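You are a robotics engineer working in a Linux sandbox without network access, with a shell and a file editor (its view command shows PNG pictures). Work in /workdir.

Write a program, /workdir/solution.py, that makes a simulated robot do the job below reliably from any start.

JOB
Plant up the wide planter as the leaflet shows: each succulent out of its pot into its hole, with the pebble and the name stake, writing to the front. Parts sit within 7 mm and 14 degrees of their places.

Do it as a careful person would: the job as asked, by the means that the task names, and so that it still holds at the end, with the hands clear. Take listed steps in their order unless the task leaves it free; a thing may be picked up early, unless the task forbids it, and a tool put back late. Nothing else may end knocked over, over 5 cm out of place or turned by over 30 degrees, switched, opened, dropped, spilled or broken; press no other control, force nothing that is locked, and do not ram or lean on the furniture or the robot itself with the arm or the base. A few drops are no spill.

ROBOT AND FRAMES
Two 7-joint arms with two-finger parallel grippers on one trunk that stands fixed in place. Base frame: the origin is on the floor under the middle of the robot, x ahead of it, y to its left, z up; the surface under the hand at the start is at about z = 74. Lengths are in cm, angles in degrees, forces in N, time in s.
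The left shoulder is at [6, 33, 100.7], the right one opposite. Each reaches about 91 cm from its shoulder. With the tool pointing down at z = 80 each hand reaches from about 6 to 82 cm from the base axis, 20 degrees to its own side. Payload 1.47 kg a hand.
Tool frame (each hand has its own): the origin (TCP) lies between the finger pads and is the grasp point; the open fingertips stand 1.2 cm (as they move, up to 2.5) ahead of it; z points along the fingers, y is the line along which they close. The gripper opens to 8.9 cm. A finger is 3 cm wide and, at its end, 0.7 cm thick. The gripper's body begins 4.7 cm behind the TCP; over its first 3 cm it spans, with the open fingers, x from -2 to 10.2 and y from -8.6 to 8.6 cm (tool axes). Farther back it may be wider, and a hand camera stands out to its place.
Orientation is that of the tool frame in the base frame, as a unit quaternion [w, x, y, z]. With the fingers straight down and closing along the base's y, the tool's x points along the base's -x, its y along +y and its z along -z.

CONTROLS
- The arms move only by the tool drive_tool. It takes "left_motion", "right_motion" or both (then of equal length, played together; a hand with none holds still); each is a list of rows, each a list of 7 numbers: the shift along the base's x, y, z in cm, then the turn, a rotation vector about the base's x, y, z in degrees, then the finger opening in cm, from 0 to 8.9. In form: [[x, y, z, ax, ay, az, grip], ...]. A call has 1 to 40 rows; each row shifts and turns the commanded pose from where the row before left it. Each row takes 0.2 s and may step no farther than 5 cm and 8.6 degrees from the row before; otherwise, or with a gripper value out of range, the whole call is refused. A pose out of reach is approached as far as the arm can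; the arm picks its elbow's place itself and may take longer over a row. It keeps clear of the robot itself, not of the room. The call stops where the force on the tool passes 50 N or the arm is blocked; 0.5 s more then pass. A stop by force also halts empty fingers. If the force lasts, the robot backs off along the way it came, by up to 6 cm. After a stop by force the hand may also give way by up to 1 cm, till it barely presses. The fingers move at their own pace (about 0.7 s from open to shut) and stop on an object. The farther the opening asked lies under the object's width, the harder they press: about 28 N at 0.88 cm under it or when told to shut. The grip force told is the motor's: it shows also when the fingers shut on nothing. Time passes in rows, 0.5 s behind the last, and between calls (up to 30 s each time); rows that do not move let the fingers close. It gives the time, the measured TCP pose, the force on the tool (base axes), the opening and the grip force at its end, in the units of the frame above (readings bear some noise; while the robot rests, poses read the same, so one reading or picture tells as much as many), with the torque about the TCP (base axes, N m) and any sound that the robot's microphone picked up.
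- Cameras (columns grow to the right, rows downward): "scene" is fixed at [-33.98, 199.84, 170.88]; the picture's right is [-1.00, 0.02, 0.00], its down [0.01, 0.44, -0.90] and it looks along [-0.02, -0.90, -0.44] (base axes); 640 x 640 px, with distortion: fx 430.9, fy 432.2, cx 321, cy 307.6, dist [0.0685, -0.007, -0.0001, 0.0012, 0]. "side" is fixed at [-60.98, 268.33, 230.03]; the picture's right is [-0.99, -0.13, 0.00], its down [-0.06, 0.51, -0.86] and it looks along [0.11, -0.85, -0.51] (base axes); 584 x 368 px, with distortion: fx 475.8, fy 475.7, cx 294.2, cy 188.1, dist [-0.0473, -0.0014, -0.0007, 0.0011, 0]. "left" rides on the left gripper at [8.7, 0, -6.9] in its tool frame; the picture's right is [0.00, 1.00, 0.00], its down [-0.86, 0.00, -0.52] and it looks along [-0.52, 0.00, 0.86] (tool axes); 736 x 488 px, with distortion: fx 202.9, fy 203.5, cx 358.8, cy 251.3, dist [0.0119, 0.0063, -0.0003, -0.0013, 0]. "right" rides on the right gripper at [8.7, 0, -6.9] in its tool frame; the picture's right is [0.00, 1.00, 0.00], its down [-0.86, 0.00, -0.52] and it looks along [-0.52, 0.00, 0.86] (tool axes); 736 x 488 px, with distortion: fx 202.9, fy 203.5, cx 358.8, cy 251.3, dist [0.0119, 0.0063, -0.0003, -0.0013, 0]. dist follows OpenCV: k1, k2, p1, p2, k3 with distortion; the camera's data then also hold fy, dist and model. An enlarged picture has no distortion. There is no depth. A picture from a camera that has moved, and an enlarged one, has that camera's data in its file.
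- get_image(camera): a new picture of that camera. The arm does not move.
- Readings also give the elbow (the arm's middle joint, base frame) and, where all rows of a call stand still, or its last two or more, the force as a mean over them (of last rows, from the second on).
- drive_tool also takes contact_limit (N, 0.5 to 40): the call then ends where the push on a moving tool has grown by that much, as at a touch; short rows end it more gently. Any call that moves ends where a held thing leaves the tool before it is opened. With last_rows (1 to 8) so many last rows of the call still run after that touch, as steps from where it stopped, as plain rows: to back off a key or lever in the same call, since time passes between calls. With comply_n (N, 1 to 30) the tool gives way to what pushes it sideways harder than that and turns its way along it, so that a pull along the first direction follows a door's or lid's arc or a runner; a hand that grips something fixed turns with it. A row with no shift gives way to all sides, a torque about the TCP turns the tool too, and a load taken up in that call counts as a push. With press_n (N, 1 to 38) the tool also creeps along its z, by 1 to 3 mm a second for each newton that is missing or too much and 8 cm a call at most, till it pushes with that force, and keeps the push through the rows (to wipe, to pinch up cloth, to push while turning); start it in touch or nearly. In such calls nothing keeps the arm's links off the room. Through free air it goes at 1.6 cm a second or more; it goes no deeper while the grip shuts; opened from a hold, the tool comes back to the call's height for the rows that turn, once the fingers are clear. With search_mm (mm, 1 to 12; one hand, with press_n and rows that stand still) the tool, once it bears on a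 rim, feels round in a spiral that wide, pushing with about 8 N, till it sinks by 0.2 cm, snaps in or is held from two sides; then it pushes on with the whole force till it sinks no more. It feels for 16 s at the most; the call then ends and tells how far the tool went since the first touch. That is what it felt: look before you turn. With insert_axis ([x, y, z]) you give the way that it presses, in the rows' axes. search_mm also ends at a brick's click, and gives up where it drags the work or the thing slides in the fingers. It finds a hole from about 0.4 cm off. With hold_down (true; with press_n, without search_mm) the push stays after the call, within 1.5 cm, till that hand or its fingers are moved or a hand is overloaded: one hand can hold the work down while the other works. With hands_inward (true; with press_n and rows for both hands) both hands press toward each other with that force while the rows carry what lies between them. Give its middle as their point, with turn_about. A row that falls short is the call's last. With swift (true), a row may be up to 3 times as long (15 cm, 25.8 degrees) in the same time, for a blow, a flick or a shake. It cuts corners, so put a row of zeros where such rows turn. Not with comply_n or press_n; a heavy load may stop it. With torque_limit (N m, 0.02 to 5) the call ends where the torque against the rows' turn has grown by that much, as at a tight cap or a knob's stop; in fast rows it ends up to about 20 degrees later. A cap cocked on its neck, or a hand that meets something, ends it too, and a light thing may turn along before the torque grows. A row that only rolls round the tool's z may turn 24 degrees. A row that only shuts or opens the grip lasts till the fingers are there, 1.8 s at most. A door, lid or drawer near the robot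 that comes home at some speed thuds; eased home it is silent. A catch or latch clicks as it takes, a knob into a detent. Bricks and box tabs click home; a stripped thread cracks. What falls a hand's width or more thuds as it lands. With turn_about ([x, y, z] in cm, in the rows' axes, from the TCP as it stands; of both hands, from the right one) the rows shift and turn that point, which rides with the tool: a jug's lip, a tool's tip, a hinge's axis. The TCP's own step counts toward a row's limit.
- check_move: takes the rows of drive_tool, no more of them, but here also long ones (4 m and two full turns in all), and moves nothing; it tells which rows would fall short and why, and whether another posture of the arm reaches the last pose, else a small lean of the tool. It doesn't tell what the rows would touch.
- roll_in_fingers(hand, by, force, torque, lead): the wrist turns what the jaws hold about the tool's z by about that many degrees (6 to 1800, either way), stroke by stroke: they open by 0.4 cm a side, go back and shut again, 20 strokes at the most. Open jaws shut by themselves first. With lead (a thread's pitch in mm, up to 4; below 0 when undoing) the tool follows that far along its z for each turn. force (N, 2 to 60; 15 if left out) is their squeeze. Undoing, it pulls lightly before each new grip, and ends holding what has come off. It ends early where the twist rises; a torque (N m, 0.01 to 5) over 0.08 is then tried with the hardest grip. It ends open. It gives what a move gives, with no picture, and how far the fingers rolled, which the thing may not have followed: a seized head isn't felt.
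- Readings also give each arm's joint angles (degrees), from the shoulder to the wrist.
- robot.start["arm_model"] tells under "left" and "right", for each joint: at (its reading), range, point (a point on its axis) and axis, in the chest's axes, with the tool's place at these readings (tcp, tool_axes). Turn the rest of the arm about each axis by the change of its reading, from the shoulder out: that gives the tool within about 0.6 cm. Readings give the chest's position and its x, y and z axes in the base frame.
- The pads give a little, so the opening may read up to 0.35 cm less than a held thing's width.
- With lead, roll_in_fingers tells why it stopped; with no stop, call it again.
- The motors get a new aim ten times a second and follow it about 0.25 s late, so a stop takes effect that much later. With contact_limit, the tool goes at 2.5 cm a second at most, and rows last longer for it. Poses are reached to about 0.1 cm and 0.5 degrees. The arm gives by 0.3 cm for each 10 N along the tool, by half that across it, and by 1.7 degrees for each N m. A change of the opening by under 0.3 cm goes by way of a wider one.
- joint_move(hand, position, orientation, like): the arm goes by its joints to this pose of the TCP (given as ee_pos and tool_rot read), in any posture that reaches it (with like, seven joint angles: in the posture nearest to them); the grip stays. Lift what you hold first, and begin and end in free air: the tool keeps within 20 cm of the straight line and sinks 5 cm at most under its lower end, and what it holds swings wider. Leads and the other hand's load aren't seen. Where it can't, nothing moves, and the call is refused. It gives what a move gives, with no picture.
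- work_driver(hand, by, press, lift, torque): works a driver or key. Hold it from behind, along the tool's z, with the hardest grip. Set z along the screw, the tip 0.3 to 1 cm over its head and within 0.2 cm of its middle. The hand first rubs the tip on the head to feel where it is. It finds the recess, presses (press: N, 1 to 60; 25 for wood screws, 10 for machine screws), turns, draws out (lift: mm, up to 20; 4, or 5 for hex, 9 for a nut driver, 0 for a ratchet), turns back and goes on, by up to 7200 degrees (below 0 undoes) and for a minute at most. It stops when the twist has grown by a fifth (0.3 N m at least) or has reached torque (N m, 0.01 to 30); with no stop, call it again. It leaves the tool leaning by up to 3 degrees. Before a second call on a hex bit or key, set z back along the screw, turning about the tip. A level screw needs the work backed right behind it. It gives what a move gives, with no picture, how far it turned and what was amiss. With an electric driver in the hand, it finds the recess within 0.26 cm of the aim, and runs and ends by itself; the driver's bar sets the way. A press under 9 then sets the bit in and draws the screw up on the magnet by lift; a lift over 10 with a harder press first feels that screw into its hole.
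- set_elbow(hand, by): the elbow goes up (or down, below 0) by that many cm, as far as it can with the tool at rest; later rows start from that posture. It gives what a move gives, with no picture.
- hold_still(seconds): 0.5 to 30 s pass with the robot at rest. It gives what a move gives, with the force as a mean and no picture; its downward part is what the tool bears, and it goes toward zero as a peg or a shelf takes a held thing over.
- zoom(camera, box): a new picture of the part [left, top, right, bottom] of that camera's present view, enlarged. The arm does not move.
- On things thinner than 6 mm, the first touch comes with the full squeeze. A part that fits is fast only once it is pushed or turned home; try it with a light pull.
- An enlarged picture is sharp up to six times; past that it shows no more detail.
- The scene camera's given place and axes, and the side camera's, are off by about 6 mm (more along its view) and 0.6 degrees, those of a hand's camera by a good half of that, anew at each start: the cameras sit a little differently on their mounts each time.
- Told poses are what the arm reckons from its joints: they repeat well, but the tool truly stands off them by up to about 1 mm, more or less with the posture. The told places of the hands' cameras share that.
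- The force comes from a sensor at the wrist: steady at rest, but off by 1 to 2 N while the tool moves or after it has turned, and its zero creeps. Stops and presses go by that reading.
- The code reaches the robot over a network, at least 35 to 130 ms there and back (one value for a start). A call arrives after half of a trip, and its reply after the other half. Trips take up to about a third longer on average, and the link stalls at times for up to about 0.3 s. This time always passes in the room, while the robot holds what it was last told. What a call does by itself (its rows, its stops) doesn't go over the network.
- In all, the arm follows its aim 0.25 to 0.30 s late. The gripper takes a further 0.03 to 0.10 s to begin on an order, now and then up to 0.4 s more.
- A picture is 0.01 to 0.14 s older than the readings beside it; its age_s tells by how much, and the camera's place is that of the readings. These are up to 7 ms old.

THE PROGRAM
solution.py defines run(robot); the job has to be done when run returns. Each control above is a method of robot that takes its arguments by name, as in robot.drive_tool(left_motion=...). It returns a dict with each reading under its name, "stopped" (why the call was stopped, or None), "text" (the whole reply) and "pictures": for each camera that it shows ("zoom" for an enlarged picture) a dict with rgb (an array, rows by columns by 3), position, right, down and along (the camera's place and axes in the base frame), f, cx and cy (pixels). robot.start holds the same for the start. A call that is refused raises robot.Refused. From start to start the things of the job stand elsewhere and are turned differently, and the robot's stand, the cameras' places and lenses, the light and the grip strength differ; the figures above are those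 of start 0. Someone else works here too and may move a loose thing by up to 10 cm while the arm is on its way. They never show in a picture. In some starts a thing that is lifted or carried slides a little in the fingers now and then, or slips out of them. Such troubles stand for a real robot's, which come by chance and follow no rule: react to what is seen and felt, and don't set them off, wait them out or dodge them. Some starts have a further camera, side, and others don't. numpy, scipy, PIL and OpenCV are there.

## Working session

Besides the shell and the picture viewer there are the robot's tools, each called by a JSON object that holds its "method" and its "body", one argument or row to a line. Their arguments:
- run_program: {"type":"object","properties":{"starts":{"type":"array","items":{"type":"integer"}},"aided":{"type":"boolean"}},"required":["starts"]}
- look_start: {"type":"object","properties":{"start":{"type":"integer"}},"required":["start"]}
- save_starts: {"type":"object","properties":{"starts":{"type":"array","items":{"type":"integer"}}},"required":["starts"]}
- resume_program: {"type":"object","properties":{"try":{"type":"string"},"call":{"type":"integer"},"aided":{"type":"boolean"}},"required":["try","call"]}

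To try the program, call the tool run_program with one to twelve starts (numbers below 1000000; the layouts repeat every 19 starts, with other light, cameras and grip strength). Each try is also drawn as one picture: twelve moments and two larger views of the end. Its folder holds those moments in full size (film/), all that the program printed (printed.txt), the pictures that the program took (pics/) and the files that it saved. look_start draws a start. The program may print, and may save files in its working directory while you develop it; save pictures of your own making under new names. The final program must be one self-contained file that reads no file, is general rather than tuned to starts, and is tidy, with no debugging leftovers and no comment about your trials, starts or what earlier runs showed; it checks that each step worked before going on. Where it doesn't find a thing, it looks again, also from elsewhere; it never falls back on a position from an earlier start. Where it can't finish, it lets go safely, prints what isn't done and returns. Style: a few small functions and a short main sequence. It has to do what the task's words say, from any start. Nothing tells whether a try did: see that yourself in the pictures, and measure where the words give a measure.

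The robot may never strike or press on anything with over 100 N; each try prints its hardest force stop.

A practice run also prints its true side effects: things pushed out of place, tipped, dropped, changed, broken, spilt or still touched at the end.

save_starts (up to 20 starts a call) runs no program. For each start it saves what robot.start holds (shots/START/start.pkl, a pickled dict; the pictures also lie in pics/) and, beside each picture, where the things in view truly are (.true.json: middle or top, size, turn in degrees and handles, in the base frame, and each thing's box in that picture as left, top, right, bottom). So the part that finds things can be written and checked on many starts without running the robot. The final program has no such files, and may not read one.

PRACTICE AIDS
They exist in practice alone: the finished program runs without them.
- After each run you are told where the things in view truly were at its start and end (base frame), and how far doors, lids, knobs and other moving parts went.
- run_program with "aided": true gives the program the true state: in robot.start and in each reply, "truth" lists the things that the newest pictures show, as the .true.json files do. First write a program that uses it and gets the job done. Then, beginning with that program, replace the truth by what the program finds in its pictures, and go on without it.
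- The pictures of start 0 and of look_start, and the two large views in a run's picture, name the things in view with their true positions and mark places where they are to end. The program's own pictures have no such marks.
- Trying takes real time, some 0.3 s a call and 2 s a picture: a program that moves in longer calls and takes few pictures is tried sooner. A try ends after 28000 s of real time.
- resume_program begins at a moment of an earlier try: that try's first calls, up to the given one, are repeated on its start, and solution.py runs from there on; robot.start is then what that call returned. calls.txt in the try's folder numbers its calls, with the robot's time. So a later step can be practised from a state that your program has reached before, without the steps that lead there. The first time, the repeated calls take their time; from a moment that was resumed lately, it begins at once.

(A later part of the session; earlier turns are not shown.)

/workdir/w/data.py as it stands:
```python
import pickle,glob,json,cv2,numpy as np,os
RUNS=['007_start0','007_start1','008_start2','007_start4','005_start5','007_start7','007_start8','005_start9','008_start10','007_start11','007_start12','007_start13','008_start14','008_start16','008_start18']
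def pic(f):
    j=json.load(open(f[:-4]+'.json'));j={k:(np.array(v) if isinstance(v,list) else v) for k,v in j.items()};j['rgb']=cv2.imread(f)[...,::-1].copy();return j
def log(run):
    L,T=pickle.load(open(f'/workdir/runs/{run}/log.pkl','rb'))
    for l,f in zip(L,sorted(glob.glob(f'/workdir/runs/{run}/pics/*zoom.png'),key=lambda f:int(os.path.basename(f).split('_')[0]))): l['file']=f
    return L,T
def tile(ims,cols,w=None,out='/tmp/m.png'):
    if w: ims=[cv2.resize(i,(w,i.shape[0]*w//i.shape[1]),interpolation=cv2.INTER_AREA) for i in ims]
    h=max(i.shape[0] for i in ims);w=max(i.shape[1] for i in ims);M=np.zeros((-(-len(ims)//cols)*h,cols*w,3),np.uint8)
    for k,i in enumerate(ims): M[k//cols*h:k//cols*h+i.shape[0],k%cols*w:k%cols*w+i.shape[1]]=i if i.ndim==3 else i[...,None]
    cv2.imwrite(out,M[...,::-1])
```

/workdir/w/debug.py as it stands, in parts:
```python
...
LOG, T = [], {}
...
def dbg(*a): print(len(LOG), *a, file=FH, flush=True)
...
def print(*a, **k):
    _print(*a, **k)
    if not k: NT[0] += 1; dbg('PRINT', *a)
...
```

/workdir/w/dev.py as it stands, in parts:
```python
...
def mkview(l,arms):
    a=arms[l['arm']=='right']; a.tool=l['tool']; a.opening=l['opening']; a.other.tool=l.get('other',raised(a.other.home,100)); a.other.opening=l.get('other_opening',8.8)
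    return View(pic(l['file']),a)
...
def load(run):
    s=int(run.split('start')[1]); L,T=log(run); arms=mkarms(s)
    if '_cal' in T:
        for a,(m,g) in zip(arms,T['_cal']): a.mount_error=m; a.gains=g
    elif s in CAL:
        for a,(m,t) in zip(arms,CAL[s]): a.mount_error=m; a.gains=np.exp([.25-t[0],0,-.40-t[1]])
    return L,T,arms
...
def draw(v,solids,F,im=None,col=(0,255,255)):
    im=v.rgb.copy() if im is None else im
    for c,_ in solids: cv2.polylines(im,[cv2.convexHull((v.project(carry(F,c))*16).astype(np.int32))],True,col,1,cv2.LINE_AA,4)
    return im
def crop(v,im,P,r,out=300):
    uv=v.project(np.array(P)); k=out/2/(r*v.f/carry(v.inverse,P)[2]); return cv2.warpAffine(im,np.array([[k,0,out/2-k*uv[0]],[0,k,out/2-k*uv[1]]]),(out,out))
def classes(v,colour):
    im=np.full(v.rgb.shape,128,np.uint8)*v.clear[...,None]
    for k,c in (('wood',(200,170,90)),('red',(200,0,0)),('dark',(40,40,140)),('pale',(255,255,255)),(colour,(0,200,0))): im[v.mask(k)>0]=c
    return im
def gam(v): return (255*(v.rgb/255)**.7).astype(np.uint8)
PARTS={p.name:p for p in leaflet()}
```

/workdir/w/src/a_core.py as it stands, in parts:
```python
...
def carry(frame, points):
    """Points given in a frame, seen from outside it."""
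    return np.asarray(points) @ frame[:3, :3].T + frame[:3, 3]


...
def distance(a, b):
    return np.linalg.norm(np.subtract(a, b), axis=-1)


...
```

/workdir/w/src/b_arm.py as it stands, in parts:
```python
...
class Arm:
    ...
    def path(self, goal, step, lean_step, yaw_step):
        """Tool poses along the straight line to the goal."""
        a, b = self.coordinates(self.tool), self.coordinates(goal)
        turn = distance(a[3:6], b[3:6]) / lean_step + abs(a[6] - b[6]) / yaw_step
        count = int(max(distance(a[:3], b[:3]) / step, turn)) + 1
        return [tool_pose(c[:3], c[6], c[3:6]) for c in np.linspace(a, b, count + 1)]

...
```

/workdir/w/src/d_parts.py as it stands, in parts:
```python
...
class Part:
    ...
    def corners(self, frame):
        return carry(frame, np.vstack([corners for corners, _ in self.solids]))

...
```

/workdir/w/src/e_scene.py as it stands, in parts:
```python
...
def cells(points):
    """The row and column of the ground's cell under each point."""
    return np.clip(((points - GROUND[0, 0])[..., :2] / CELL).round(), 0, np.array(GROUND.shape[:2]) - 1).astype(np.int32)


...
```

{"method": "run_program", "body": {
  "starts": [27],
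  "aided": true
}}

```text
start 27: the program crashed; ended at 867 s after 499 calls; force stops 0; side effects: bowl label is still touched; picture: runs/013_start27/film.png
truly, at the start (base frame, cm): white ghost plant middle [69.9, 26.7, 79.4], turned -95.0 degrees; coppertone sedum middle [71.6, 10.4, 78.2], turned -100.0 degrees; purple aeonium middle [54.3, 33.2, 78.2], turned -82.0 degrees; dwarf aloe middle [46.5, 13.4, 76.1], turned -70.0 degrees; pink echeveria middle [77.4, -42.6, 78.2], turned 82.0 degrees; blue chalk senecio middle [69.3, -54.1, 76.2], turned -161.0 degrees; golden sedum middle [48.3, -32.0, 76.2], turned 74.0 degrees; name stake middle [60.2, -44.5, 79.7], turned -90.0 degrees; river pebble middle [60.0, -38.0, 76.0], turned -90.0 degrees; dwarf aloe nursery pot middle [60.2, 18.3, 77.8], turned -95.0 degrees; purple aeonium nursery pot middle [60.9, 27.3, 77.8], turned -95.0 degrees; coppertone sedum nursery pot middle [69.1, 17.6, 77.8], turned -95.0 degrees; wide planter middle [64.5, -6.5, 77.9], turned -90.0 degrees; four-pot board middle [65.0, 22.4, 75.1], turned -95.0 degrees; white ghost plant nursery pot middle [69.9, 26.5, 77.8], turned -95.0 degrees; golden sedum nursery pot middle [60.0, -29.5, 77.8], turned -90.0 degrees
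truly, at the end (base frame, cm): white ghost plant middle [64.5, -13.8, 80.4], turned -179.0 degrees; coppertone sedum middle [71.6, 10.4, 78.2], turned -100.0 degrees; purple aeonium middle [71.2, -10.2, 80.4], turned 180.0 degrees; dwarf aloe middle [64.5, -6.5, 80.8], turned -177.0 degrees; pink echeveria middle [77.4, -42.6, 78.2], turned 82.0 degrees; blue chalk senecio middle [71.1, -2.7, 80.7], turned -179.0 degrees; golden sedum middle [64.7, 0.9, 80.4], turned -180.0 degrees; name stake middle [37.7, 1.4, 82.5], turned -30.0 degrees; river pebble middle [60.0, -38.0, 76.0], turned -90.0 degrees; dwarf aloe nursery pot middle [60.2, 18.3, 77.8], turned -95.0 degrees; wide planter middle [64.5, -6.5, 77.9], turned -90.0 degrees; purple aeonium nursery pot middle [60.9, 27.3, 77.8], turned -95.0 degrees; coppertone sedum nursery pot middle [69.1, 17.6, 77.8], turned -95.0 degrees; four-pot board middle [65.0, 22.4, 75.1], turned -95.0 degrees; golden sedum nursery pot middle [60.0, -29.5, 77.8], turned -90.0 degrees; white ghost plant nursery pot middle [69.9, 26.5, 77.8], turned -95.0 degrees
purple aeonium: the fingers did not get hold of it
purple aeonium: the fingers did not get hold of it
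purple aeonium: the fingers did not get hold of it
blue chalk senecio: the left hand was stopped on its way
name stake: it sits too askew in the fingers
Traceback (most recent call last):
  File "solution.py", line 1001, in run
    try: _run(P())
         ~~~~^^^^^
  File "solution.py", line 931, in run
    attempt(install, scene, part)
    ~~~~~~~^^^^^^^^^^^^^^^^^^^^^^
  File "solution.py", line 919, in attempt
    step(*arguments)
    ~~~~^^^^^^^^^^^^
  File "solution.py", line 900, in install
    free_hands(scene, part)
    ~~~~~~~~~~^^^^^^^^^^^^^
  File "solution.py", line 888, in free_hands
    arm.travel(raised(spot, 10))
    ~~~~~~~~~~^^^^^^^^^^^^^^^^^^
  File "solution.py", line 230, in travel
    if not ((self.is_at(start) or self.move(start, 1.5))
                                  ~~~~~~~~~^^^^^^^^^^^^
  File "solution.py", line 214, in move
    return self.drive(rows, **options) and self.is_at(goal)
           ~~~~~~~~~~^^^^^^^^^^^^^^^^^
  File "solution.py", line 206, in drive
    if self.read(self.robot.drive_tool(**{self.name + "_motion": motion}, **options))["stopped"]:
                 ~~~~~~~~~~~~~~~~~~~~~^^^^^^^^^^^^^^^^^^^^^^^^^^^^^^^^^^^^^^^^^^^^^^
  File "solution.py", line 989, in f
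    if time.time() - t0 > LIMIT[0] or NT[0] > LIMIT[1]: raise SystemError('abort')
                                                        ^^^^^^^^^^^^^^^^^^^^^^^^^^
SystemError: abort
```

```bash
cd /workdir; cat > w/show.sh <<'E'
cd /workdir; sed -e 's/  like [0-9.-]*//g' runs/$1*/dbg.txt | grep -v "cover.*find_near" | grep -v "stop drive_tool 3 .*touch" | sed -e 's/  */ /g; s/\[ /[/g; s/ \]/]/g; s/np.float64//g' | cut -c1-190
E
sh w/show.sh 013
```

```text
6 survey ends [(54.0), (-66.0)] [array([0.99, 1. , 1.01]), array([0.99, 1. , 1.])]
14 rim 0.94
14 planter [64.35 -6.39] 0.17 [64.5, -6.5, 77.9]
 purple aeonium near [54.5 33.5 81.] True [54.2 32.9 80.5] err [-0.05 -0.24 -0.34] tilt 1/0 yaw 0 1.8
18 grasp left [54. 33.2 81.5 -22.3 -18.9 0. 128.2] [1.35]
19 cover 0.85 pick_up [54.2 32.9 80.5] err [-0.05 -0.24 -0.34] tilt 1/0 yaw 0
19 PRINT purple aeonium: the fingers did not get hold of it
 purple aeonium near [54.24 32.9 80.51] True [54.4 33.1 80.6] err [-0.07 -0.13 -0.28] tilt 2/0 yaw -1 1.8
23 grasp left [54.4 32.7 81.5 31.2 -4.1 0. 263.5] [1.26]
24 cover 0.77 pick_up [54.4 33.1 80.6] err [-0.07 -0.13 -0.28] tilt 2/0 yaw -1
24 PRINT purple aeonium: the fingers did not get hold of it
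 purple aeonium near [54.41 33.11 80.56] True [46.3 36.8 80.6] err [0.04 -0.27 -0.27] tilt 4/0 yaw 4 1.8
28 grasp left [46.6 36.9 81.5 -9.2 24.5 0. 203.] [0.57]
29 cover 0.64 pick_up [46.3 36.8 80.6] err [0.04 -0.27 -0.27] tilt 4/0 yaw 4
29 PRINT purple aeonium: the fingers did not get hold of it
 purple aeonium near [46.3 36.82 80.57] True [46.5 36.5 80.6] err [-0.03 -0.27 -0.24] tilt 0/0 yaw 0 1.8
33 grasp right [46.4 36.1 81.6 30. -5.5 0. 259.4] [1.65]
34 cover 0.67 pick_up [46.5 36.5 80.6] err [-0.03 -0.27 -0.24] tilt 0/0 yaw 0
34 gripped 4.87
37 cover 0.50 inspect [40. -0.4 84.6] err [-0.19 -0.17 0.09] tilt 20/21 yaw -3
37 slid [-0.07 -0.12 -0.13] [0. -1. -1.] 4.87
37 goal [70.4 -9.8 83.8 -16. -25.8 0. 149.4] [0.75]
38 rim 1.00
38 insert True [0.01 0.05 -0.05] [0.2 0.2 -0.2]
40 seated purple True [-0.07 -0.11 0.05] [76.2, 84.5]
40 purple aeonium near [70.96 -9.97 83.] True [71. -10. 83.] err [-0.24 0.23 -0.05] tilt 0/0 yaw 0 1.8
 blue chalk senecio near [70. -55.5 78.] True [70.1 -56.2 76.6] err [0.07 -0.03 -0.16] tilt 75/86 yaw -1 1.8
44 grasp right [70. -56. 77.5 -14.5 -3.3 0. 287.9] [0.33]
45 cover 0.83 pick_up [70.1 -56.2 76.6] err [0.07 -0.03 -0.16] tilt 75/86 yaw -1
45 gripped 4.33
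46 REFUSED joint_move it found no way there; nothing moved
46 stop drive_tool None [26.03, 18.91, 102.21] [' arm can: row 4 (row 4: the arm would meet the other arm; short by 0.3 cm and 6.0 degrees)']
46 PRINT blue chalk senecio: the left hand was stopped on its way
 blue chalk senecio near [40.1 -0.5 79.] True [40. 0.6 76.4] err [-0.02 0.21 -0.] tilt 84/86 yaw 15 1.8
50 grasp left [40.1 0.3 77.5 21.1 11.2 -0. 122.2] [0.86]
51 cover 0.76 pick_up [40. 0.6 76.4] err [-0.02 0.21 -0.] tilt 84/86 yaw 15
51 gripped 4.33
54 cover 0.68 inspect [39. -1.1 84.4] err [0.01 0.21 -0.26] tilt 32/32 yaw -2
54 slid [-0.03 -0.04 0.16] [3. -1. 2.] 4.33
54 goal [70.8 -1.8 83.6 -61.2 -4.7 0. 91.3] [4.59]
55 rim 0.89
55 insert True [0.03 0.03 -0.22] [0.3 0.1 0.4]
57 seated blue c True [0.2 0.28 0.34] [76.2, 85.2]
57 blue chalk senecio near [70.94 -2.77 83.] True [70.9 -2.8 83.] err [-0.16 -0.07 0.] tilt 0/0 yaw -1 1.8
 white ghost plant near [70. 26.5 82.] True [69.8 26.6 82.] err [-0.1 -0.12 -0.04] tilt 0/0 yaw -1 1.05
61 grasp left [69.7 26.3 83.6 18.7 -7.1 0. 249.4] [0.33]
62 cover 0.56 pick_up [69.8 26.6 82.] err [-0.1 -0.12 -0.04] tilt 0/0 yaw -1
62 gripped 4.28
63 REFUSED joint_move it found no way there; nothing moved
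65 cover 0.26 inspect [34.3 -8.3 83.8] err [-0.3 -0.19 -0.05] tilt 9/10 yaw 0
65 slid [-0.19 0.2 0.08] [-1. -1. -2.] 4.28
65 goal [64.3 -13.5 84.8 -6.1 -18.3 0. 163.5] [1.23]
66 rim 0.97
66 insert True [-0.02 -0.02 -0.09] [0.2 -0.1 0.6]
68 seated white True [-0.04 0.17 0.3] [76.2, 84.6]
68 white ghost plant near [64.37 -13.69 83.] True [64.4 -13.7 83.] err [-0.13 0.11 0.] tilt 0/0 yaw -1 1.05
 dwarf aloe near [44. 12.5 76.] True [44.3 12.7 76.3] err [-0.1 0.02 -0.] tilt 86/86 yaw -2 1.8
72 grasp right [44. 12.5 77.4 9. -24. 0. 200.1] [1.55]
73 cover 0.78 pick_up [44.3 12.7 76.3] err [-0.1 0.02 -0.] tilt 86/86 yaw -2
73 gripped 4.16
76 cover 0.62 inspect [39.8 0.4 84.6] err [-0.23 0.03 0.13] tilt 30/31 yaw -1
76 slid [-0.11 0.05 -0.09] [0. 0. 1.] 4.16
76 goal [39.4 0.9 81.2 -51.9 -31. 0. 301.1] [3.27]
 dwarf aloe near [40. 0. 80.8] True [40.1 -0.2 80.6] err [-0. 0.05 -0.17] tilt 0/0 yaw -1 1.8
80 grasp right [40.1 -0.2 81.4 0.1 0.2 -0. 165.4] [0.]
81 cover 0.50 pick_up [40.1 -0.2 80.6] err [-0. 0.05 -0.17] tilt 0/0 yaw -1
81 gripped 4.56
84 cover 0.54 inspect [38.9 1.4 85.2] err [-0.13 0.16 0.13] tilt 4/4 yaw 2
84 slid [0.39 -0.25 -0.44] [-3. -2. -0.] 4.72
84 goal [39.4 0.8 81.2 -3. -2.2 0. 224.2] [0.11]
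 dwarf aloe near [39. 1. 80.8] True [39.1 1.1 80.7] err [0.02 0.05 -0.1] tilt 1/0 yaw -1 1.8
88 grasp right [39. 1.2 81.5 -6.2 -8.1 0. 146.8] [0.09]
89 cover 0.52 pick_up [39.1 1.1 80.7] err [0.02 0.05 -0.1] tilt 1/0 yaw -1
89 gripped 4.56
92 cover 0.58 inspect [37.6 2. 85.2] err [-0.15 0.24 0.1] tilt 9/10 yaw -1
92 slid [0.42 0.15 -0.32] [3. -0. 0.] 4.56
92 goal [64.2 -6.1 83.4 9.1 -2.5 0. 240.4] [1.86]
93 rim 0.82
93 insert True [0.03 -0.02 0.19] [0. 0.3 0.3]
95 seated dwarf True [0.01 0.18 0.27] [76.2, 85.4]
95 dwarf aloe near [64.35 -6.39 83.] True [64.3 -6.4 83.] err [-0.15 0.11 0.] tilt 0/0 yaw -3 1.8
 golden sedum near [45.5 -31. 76.] True [45.9 -31.1 76.3] err [0.11 0.19 -0.13] tilt 85/86 yaw 22 1.8
99 grasp left [45.5 -30.9 77.5 -11.4 -32.8 0. -15.3] [1.31]
100 cover 0.69 pick_up [45.9 -31.1 76.3] err [0.11 0.19 -0.13] tilt 85/86 yaw 22
100 gripped 4.6
103 cover 0.70 inspect [37.6 2. 84.2] err [-0.31 0.27 -0.27] tilt 30/30 yaw -0
103 slid [-0.13 -0.37 0.39] [2. -0. 2.] 4.6
103 goal [64.7 1.9 84. -49.6 -0.8 0. 93.7] [3.81]
104 rim 0.92
104 insert True [0.09 0.01 -0.3] [0.2 0.1 -0.1]
106 seated golden True [0.17 0.04 0.27] [76.2, 84.6]
106 golden sedum near [64.33 0.91 83.] True [64.3 0.9 83.] err [-0.37 0.01 0.] tilt 0/0 yaw 0 1.8
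110 name stake near [69.5 26.5 83.] False 1.8
 writing 0.0341
114 name stake near [59.5 -37.5 77.] True [60.4 -44.3 83.4] err [-0.01 0.14 0.1] tilt 3/3 yaw -1 1.8
114 grasp right [60.1 -44.3 84.4 -0.5 -16.9 0. 179.4] [0.83]
115 cover 0.86 pick_up [60.4 -44.3 83.4] err [-0.01 0.14 0.1] tilt 3/3 yaw -1
115 gripped 4.41
118 cover 0.49 inspect [38.4 2.1 87.3] err [2.27 -2.06 3.11] tilt 62/10 yaw -1
118 slid [0.5 0.98 -0.46] [49. -30. -13.] 4.41
118 PRINT name stake: it sits too askew in the fingers
118 real 1351 cpu 62 {'joint_move': (251, array([617., 501.])), 'zoom': (118, array([160., 0.])), 'drive_tool': (74, array([221., 154.])), 'drive_toolc': (54, array([292., 211.]))}
```

```bash
cd /workdir/w; cat > vi.py <<'E'
from dev import *
# usage: vi.py run idx... (idx = LOG length at the time of the fit)
L,T,arms=load(os.path.basename(glob.glob('/workdir/runs/'+sys.argv[1]+'*')[0])); ims=[]
for i in map(int,sys.argv[2:]):
    l=L[i-1]; p=PARTS[l['part']]; F=l.get('F'); n=l.get('n',1)
    for k in L[i-n:i][-3:]:
        v=mkview(k,arms); P=l['T'][p.name]['centre'] if p.name in l['T'] else p.corners(F).mean(0)
        ims+=[crop(v,draw(v,p.solids,F,gam(v)),P,8,250),crop(v,classes(v,p.colour),P,8,250)]
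    while len(ims)%6: ims.append(ims[0]*0)
tile(ims,6)
E
python vi.py 013 118 65 37 84
```

```text
(no output)
```

View /tmp/m.png

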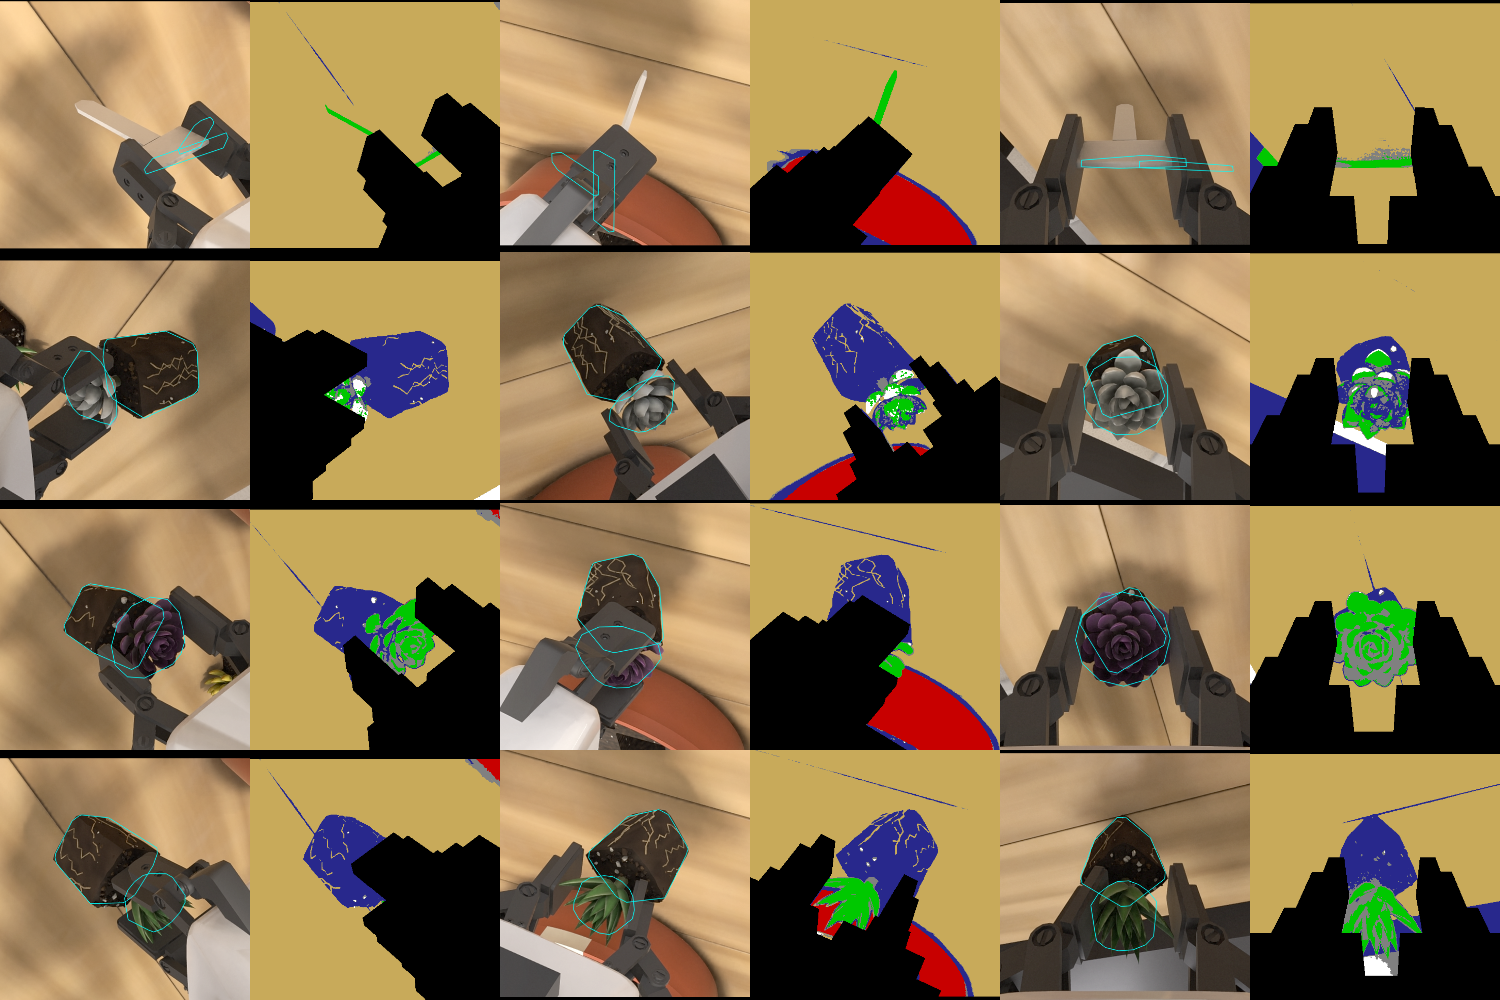

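```bash
cd /workdir/w; cat > t.py <<'E'
from dev import *
ims=[]
for r,idx in (('013_start27',[110,111,115,116,117]),('012_start0',[74,75,76,77])):
    L,T,arms=load(r)
    for i in idx:
        v=mkview(L[i],arms); P=L[i]['T']['name stake']['centre']
        h,s,val=cv2.split(v.hsv)
        f=lambda x,a,b: crop(v,cv2.applyColorMap((np.clip((x-a)/(b-a),0,1)*255).astype(np.uint8),cv2.COLORMAP_TURBO)[...,::-1].copy(),P,8,250)
        ims+=[crop(v,gam(v),P,8,250),f(s,.2,.6),f(h,20,45)]
ims.append(cv2.resize(cv2.applyColorMap(np.arange(0,256,32,dtype=np.uint8)[None]+16,cv2.COLORMAP_TURBO)[...,::-1].copy(),(250,40),interpolation=0))
tile(ims,6)
E
python t.py
```

```text
(no output)
```

View /tmp/m.png

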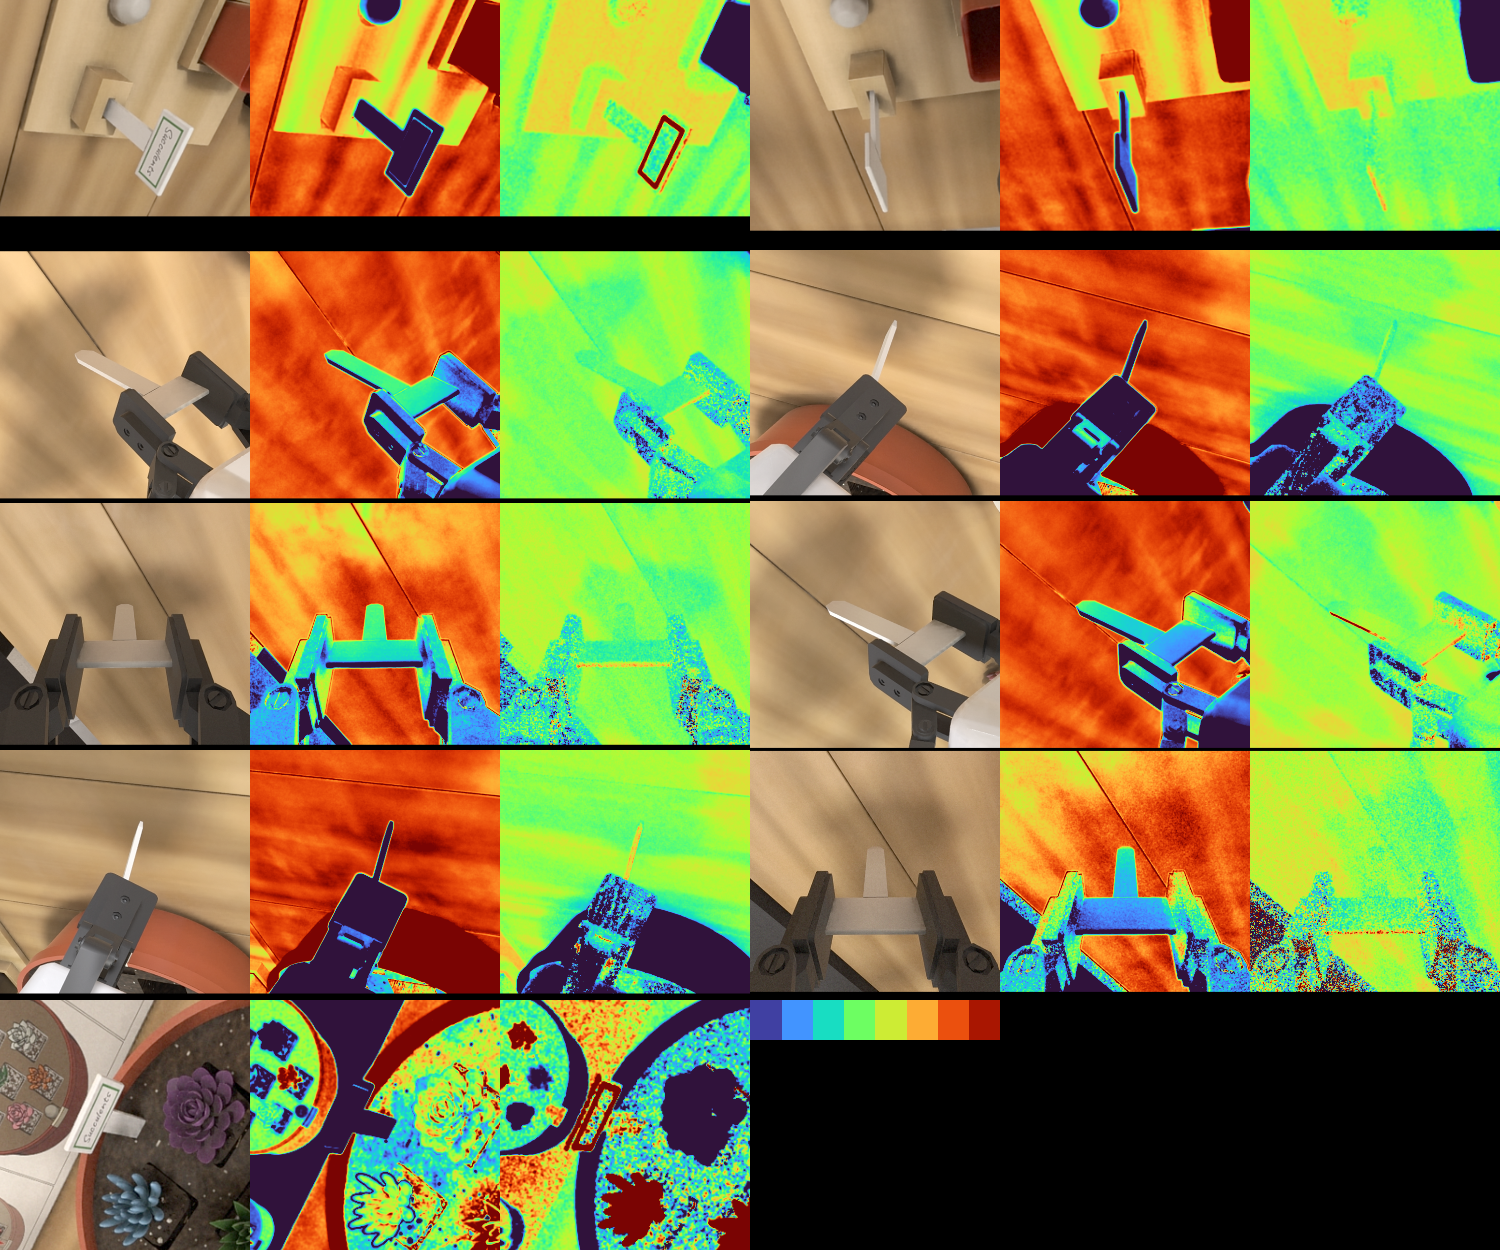

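```bash
cd /workdir/w; cat > t.py <<'E'
from dev import *
SP=np.array([[0,0,0],[7,0,-9],[0,0,-9],[0,0,-18],[0,0,-27]])
for r in ('013_start27','012_start0'):
    L,T,arms=load(r)
    for i,l in enumerate(L):
        if l['tag']=='inspect' and l['opening']>8:
            a,b=carry(l['tool'],SP),carry(l['other'],SP); d=distance(a[:,None],b[None])
            print(i,l['arm'][0],round(d.min(),1),a[0].round(),a[-1].round(),b[0].round(),b[-1].round(),end=' | ' if i%2 else '\n')
L,T,arms=load('013_start27'); ims=[]
for i in (17,43,79):
    l=L[i]; H=l['H'].astype(float); im=cv2.applyColorMap(np.clip((H-74)*21,0,255).astype(np.uint8),cv2.COLORMAP_TURBO)[...,::-1]
    im=cv2.resize(im,None,fx=3,fy=3,interpolation=0)
    for n,t in l['T'].items():
        if 'centre' in t: c=cells(np.array(t['centre']))*3; cv2.circle(im,(int(c[1]),int(c[0])),3,(255,255,255),-1)
    ims.append(im[::-1,::-1])
tile(ims,1)
E
python t.py
```

```text
34 l 22.9 [ 30.  23. 101.] [ 24.  38. 123.] [40. -1. 86.] [ 39.  -5. 112.]
35 l 19.4 [ 25.  13. 102.] [ 14.  19. 126.] [40. -1. 86.] [ 39.  -5. 112.] | 45 l 11.3 [ 29.  25. 102.] [ 23.  39. 124.] [40. -0. 85.] [ 31.  15. 106.] | 51 r 25.2 [ 29. -25. 101.] [ 23. -39. 124.] [39. -1. 85.] [ 43.  12. 109.] | 52 r 19.6 [ 25. -15. 102.] [ 13. -20. 126.] [39. -1. 85.] [ 43.  12. 109.]
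62 r 25.4 [ 22. -33.  99.] [ 13. -46. 121.] [34. -8. 86.] [ 30. -10. 112.]
63 r 16.5 [ 18. -18. 100.] [ 11. -30. 123.] [34. -8. 86.] [ 30. -10. 112.] | 73 l 30.8 [ 29.  24. 101.] [ 24.  38. 124.] [40. -0. 85.] [ 44. -13. 109.] | 74 l 25.9 [ 25.  14. 102.] [ 14.  19. 126.] [40. -0. 85.] [ 44. -13. 109.]
81 l 26.7 [ 28.  25. 101.] [ 23.  39. 124.] [39.  1. 86.] [ 39.   1. 113.] | 82 l 20.6 [ 24.  15. 102.] [ 13.  21. 126.] [39.  1. 86.] [ 39.   1. 113.]
89 l 27.0 [ 27.  27. 101.] [ 21.  41. 124.] [38.  2. 86.] [ 38.   2. 113.] | 90 l 20.9 [ 23.  16. 102.] [ 11.  22. 126.] [38.  2. 86.] [ 38.   2. 113.]
100 r 23.5 [ 29. -23. 101.] [ 23. -37. 123.] [38.  2. 86.] [ 40.  11. 111.]
101 r 18.7 [ 24. -13. 101.] [ 14. -22. 125.] [38.  2. 86.] [ 40.  11. 111.] | 115 l 23.8 [ 27.  26. 100.] [ 22.  40. 123.] [38.  2. 87.] [ 36.  -2. 114.] | 116 l 20.3 [ 23.  16. 101.] [ 12.  21. 125.] [38.  2. 87.] [ 36.  -2. 114.]
19 l 25.5 [ 26.  27. 101.] [ 20.  41. 123.] [36.  2. 86.] [ 36.   2. 113.] | 20 l 20.4 [ 21.  16. 102.] [ 10.  22. 126.] [36.  2. 86.] [ 36.   2. 113.]
30 l 27.2 [ 26.  25. 100.] [ 21.  40. 123.] [35.  0. 86.] [ 35.   0. 113.]
31 l 20.6 [ 21.  15. 102.] [ 10.  21. 126.] [35.  0. 86.] [ 35.   0. 113.] | 41 r 22.6 [ 27. -25. 100.] [ 21. -39. 122.] [35.  0. 86.] [ 35.   0. 113.] | 42 r 15.0 [ 22. -15. 102.] [ 10. -20. 125.] [35.  0. 86.] [ 35.   0. 113.]
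52 r 27.1 [ 26. -25. 101.] [ 21. -40. 123.] [35.  0. 86.] [ 35.   0. 113.]
53 r 20.4 [ 21. -15. 102.] [ 10. -21. 126.] [35.  0. 86.] [ 35.   0. 113.] | 63 l 27.1 [ 26.  25. 101.] [ 21.  40. 123.] [35.  0. 86.] [ 35.   0. 113.] | 64 l 20.3 [ 21.  15. 102.] [ 10.  21. 126.] [35.  0. 86.] [ 35.   0. 113.]
74 l 22.9 [ 26.  25. 100.] [ 21.  39. 122.] [35.  0. 87.] [ 35.  -0. 114.]
75 l 20.1 [ 21.  14. 102.] [ 10.  20. 126.] [35.  0. 87.] [ 35.  -0. 114.] | 90 l 19.4 [32. 23. 98.] [ 29.  35. 122.] [35.  0. 80.] [ 35.  -0. 107.]
91 l 18.5 [21. 12. 99.] [  5.  14. 121.] [35.  0. 80.] [ 35.  -0. 107.] | 108 l 23.6 [31. 25. 98.] [ 28.  37. 122.] [34.  2. 80.] [ 35.   2. 107.]
109 l 18.8 [20. 14. 99.] [  5.  16. 121.] [34.  2. 80.] [ 35.   2. 107.] | 116 l 22.1 [31. 25. 97.] [ 28.  37. 122.] [35.  2. 80.] [ 35.   2. 107.]
117 l 18.7 [21. 14. 99.] [  5.  15. 121.] [35.  2. 80.] [ 35.   2. 107.] | 
```

View /tmp/m.png

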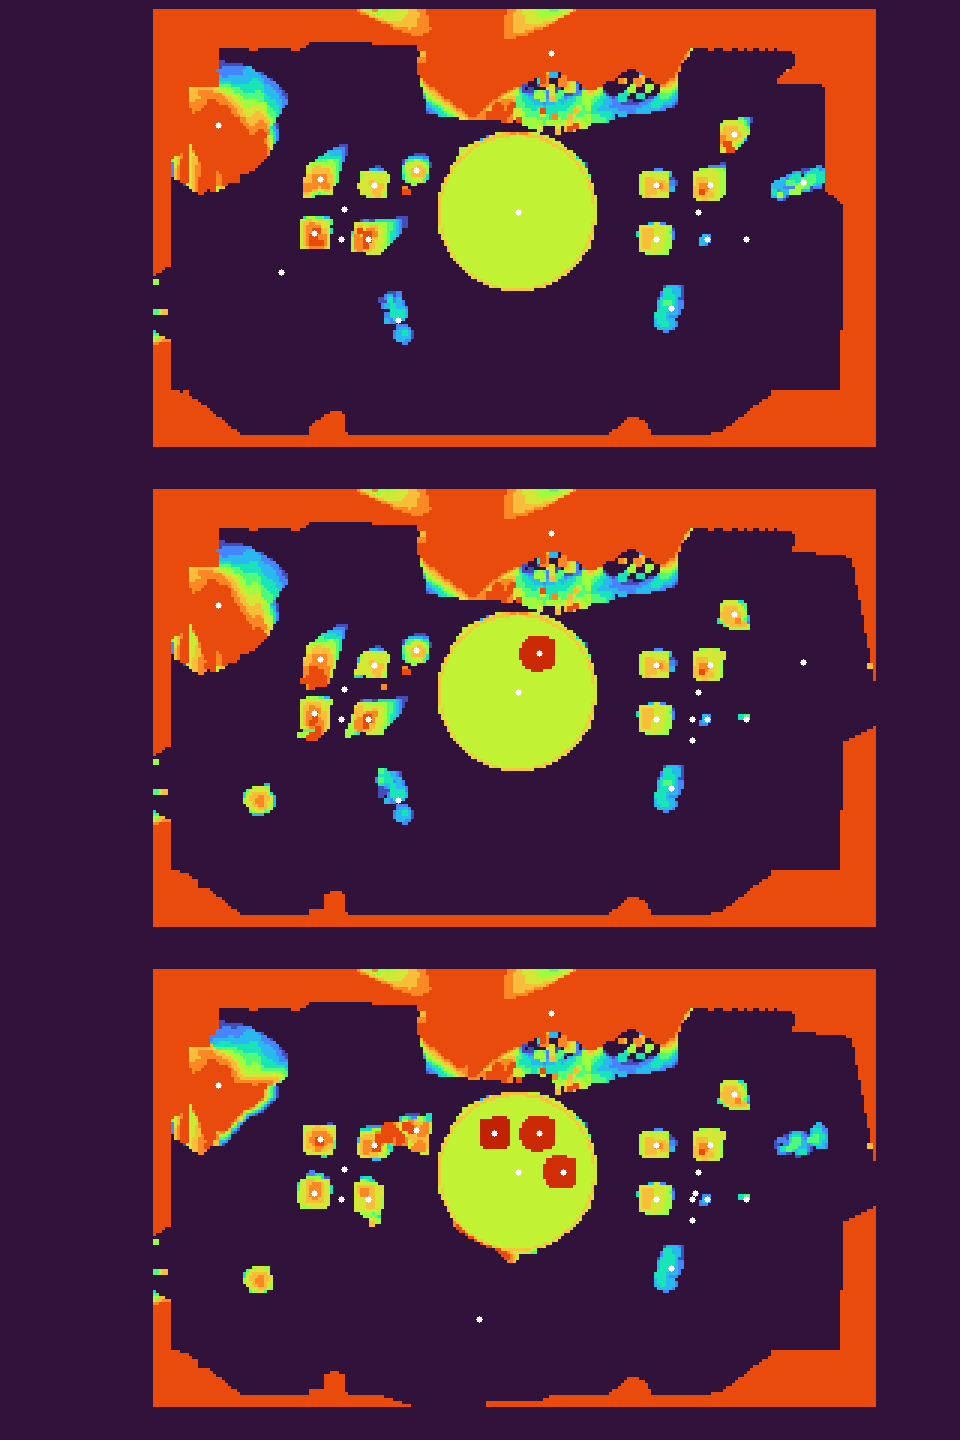

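```bash
cd /workdir; python - <<'E'
L=[l.split() for l in open('runs/013_start27/calls.txt')]
t=0;z=0;o=[]
for l in L:
    try: tt=float(l[1])
    except: continue
    if l[3]=='zoom': z+=1;o.append('[%d]'%z)
    else: o.append('%s%.1f'%(l[3][0],tt-t))
    t=tt
s=' '.join(o); print(s[:s.index('[19]')]); print(s[s.index('[57]'):s.index('[73]')]); print(s[s.index('[95]'):])
E
```

```text
j3.4 j3.2 j2.0 [1] j2.3 j1.7 [2] j2.5 [3] j2.0 j1.3 j2.0 [4] j2.3 j1.7 [5] j3.2 [6] j3.2 j2.6 [7] j2.6 [8] j1.6 [9] j1.5 [10] j2.2 j1.3 j1.4 j1.3 j2.2 j1.6 [11] j2.6 [12] j1.3 [13] j1.4 [14] j8.3 j1.8 j2.1 [15] j1.5 j1.7 [16] j1.7 [17] j1.5 [18] d3.4 j2.1 j2.4 
[57] j3.4 j1.6 j1.5 j1.6 j1.8 d1.3 [58] j3.3 [59] j1.4 [60] j1.7 [61] d3.4 j2.4 [62] d3.2 d2.1 d1.5 d2.5 j2.1 j1.1 j1.3 d5.4 j2.4 [63] d4.4 j2.1 [64] [65] j2.2 j2.4 d3.8 j1.4 j1.7 d1.0 [66] d3.3 d6.4 d1.0 d1.7 j1.8 j2.0 j1.3 j2.1 j1.6 j1.9 [67] j1.6 j1.6 [68] j2.3 j1.3 j1.4 j2.0 j2.0 d1.3 [69] j2.0 j2.2 [70] j1.4 [71] j1.6 [72] j5.4 j1.6 d1.4 j1.6 j1.3 j1.5 
[95] j2.6 j1.5 j1.8 [96] j2.1 [97] j1.6 [98] j2.1 [99] j4.1 d1.5 j1.7 j1.4 j2.2 j1.6 [100] d6.5 d2.0 d1.9 d3.3 j1.7 j1.3 d5.2 j1.8 [101] j2.3 j2.1 [102] [103] j1.7 j2.0 d2.8 j1.2 j1.3 d1.3 [104] d3.3 d6.3 d1.0 d1.8 j1.6 d1.2 [105] j3.2 [106] j2.6 j2.0 [107] j2.2 [108] j1.4 [109] j1.4 [110] j3.2 j1.4 j1.2 j2.0 j1.9 [111] j2.1 [112] j1.6 [113] j2.5 [114] d3.9 j1.5 [115] d2.9 d2.0 d1.7 d2.5 j2.0 j1.2 j1.2 d5.3 j2.4 [116] j2.3 j1.9 [117] [118] j1.8 j2.0
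```

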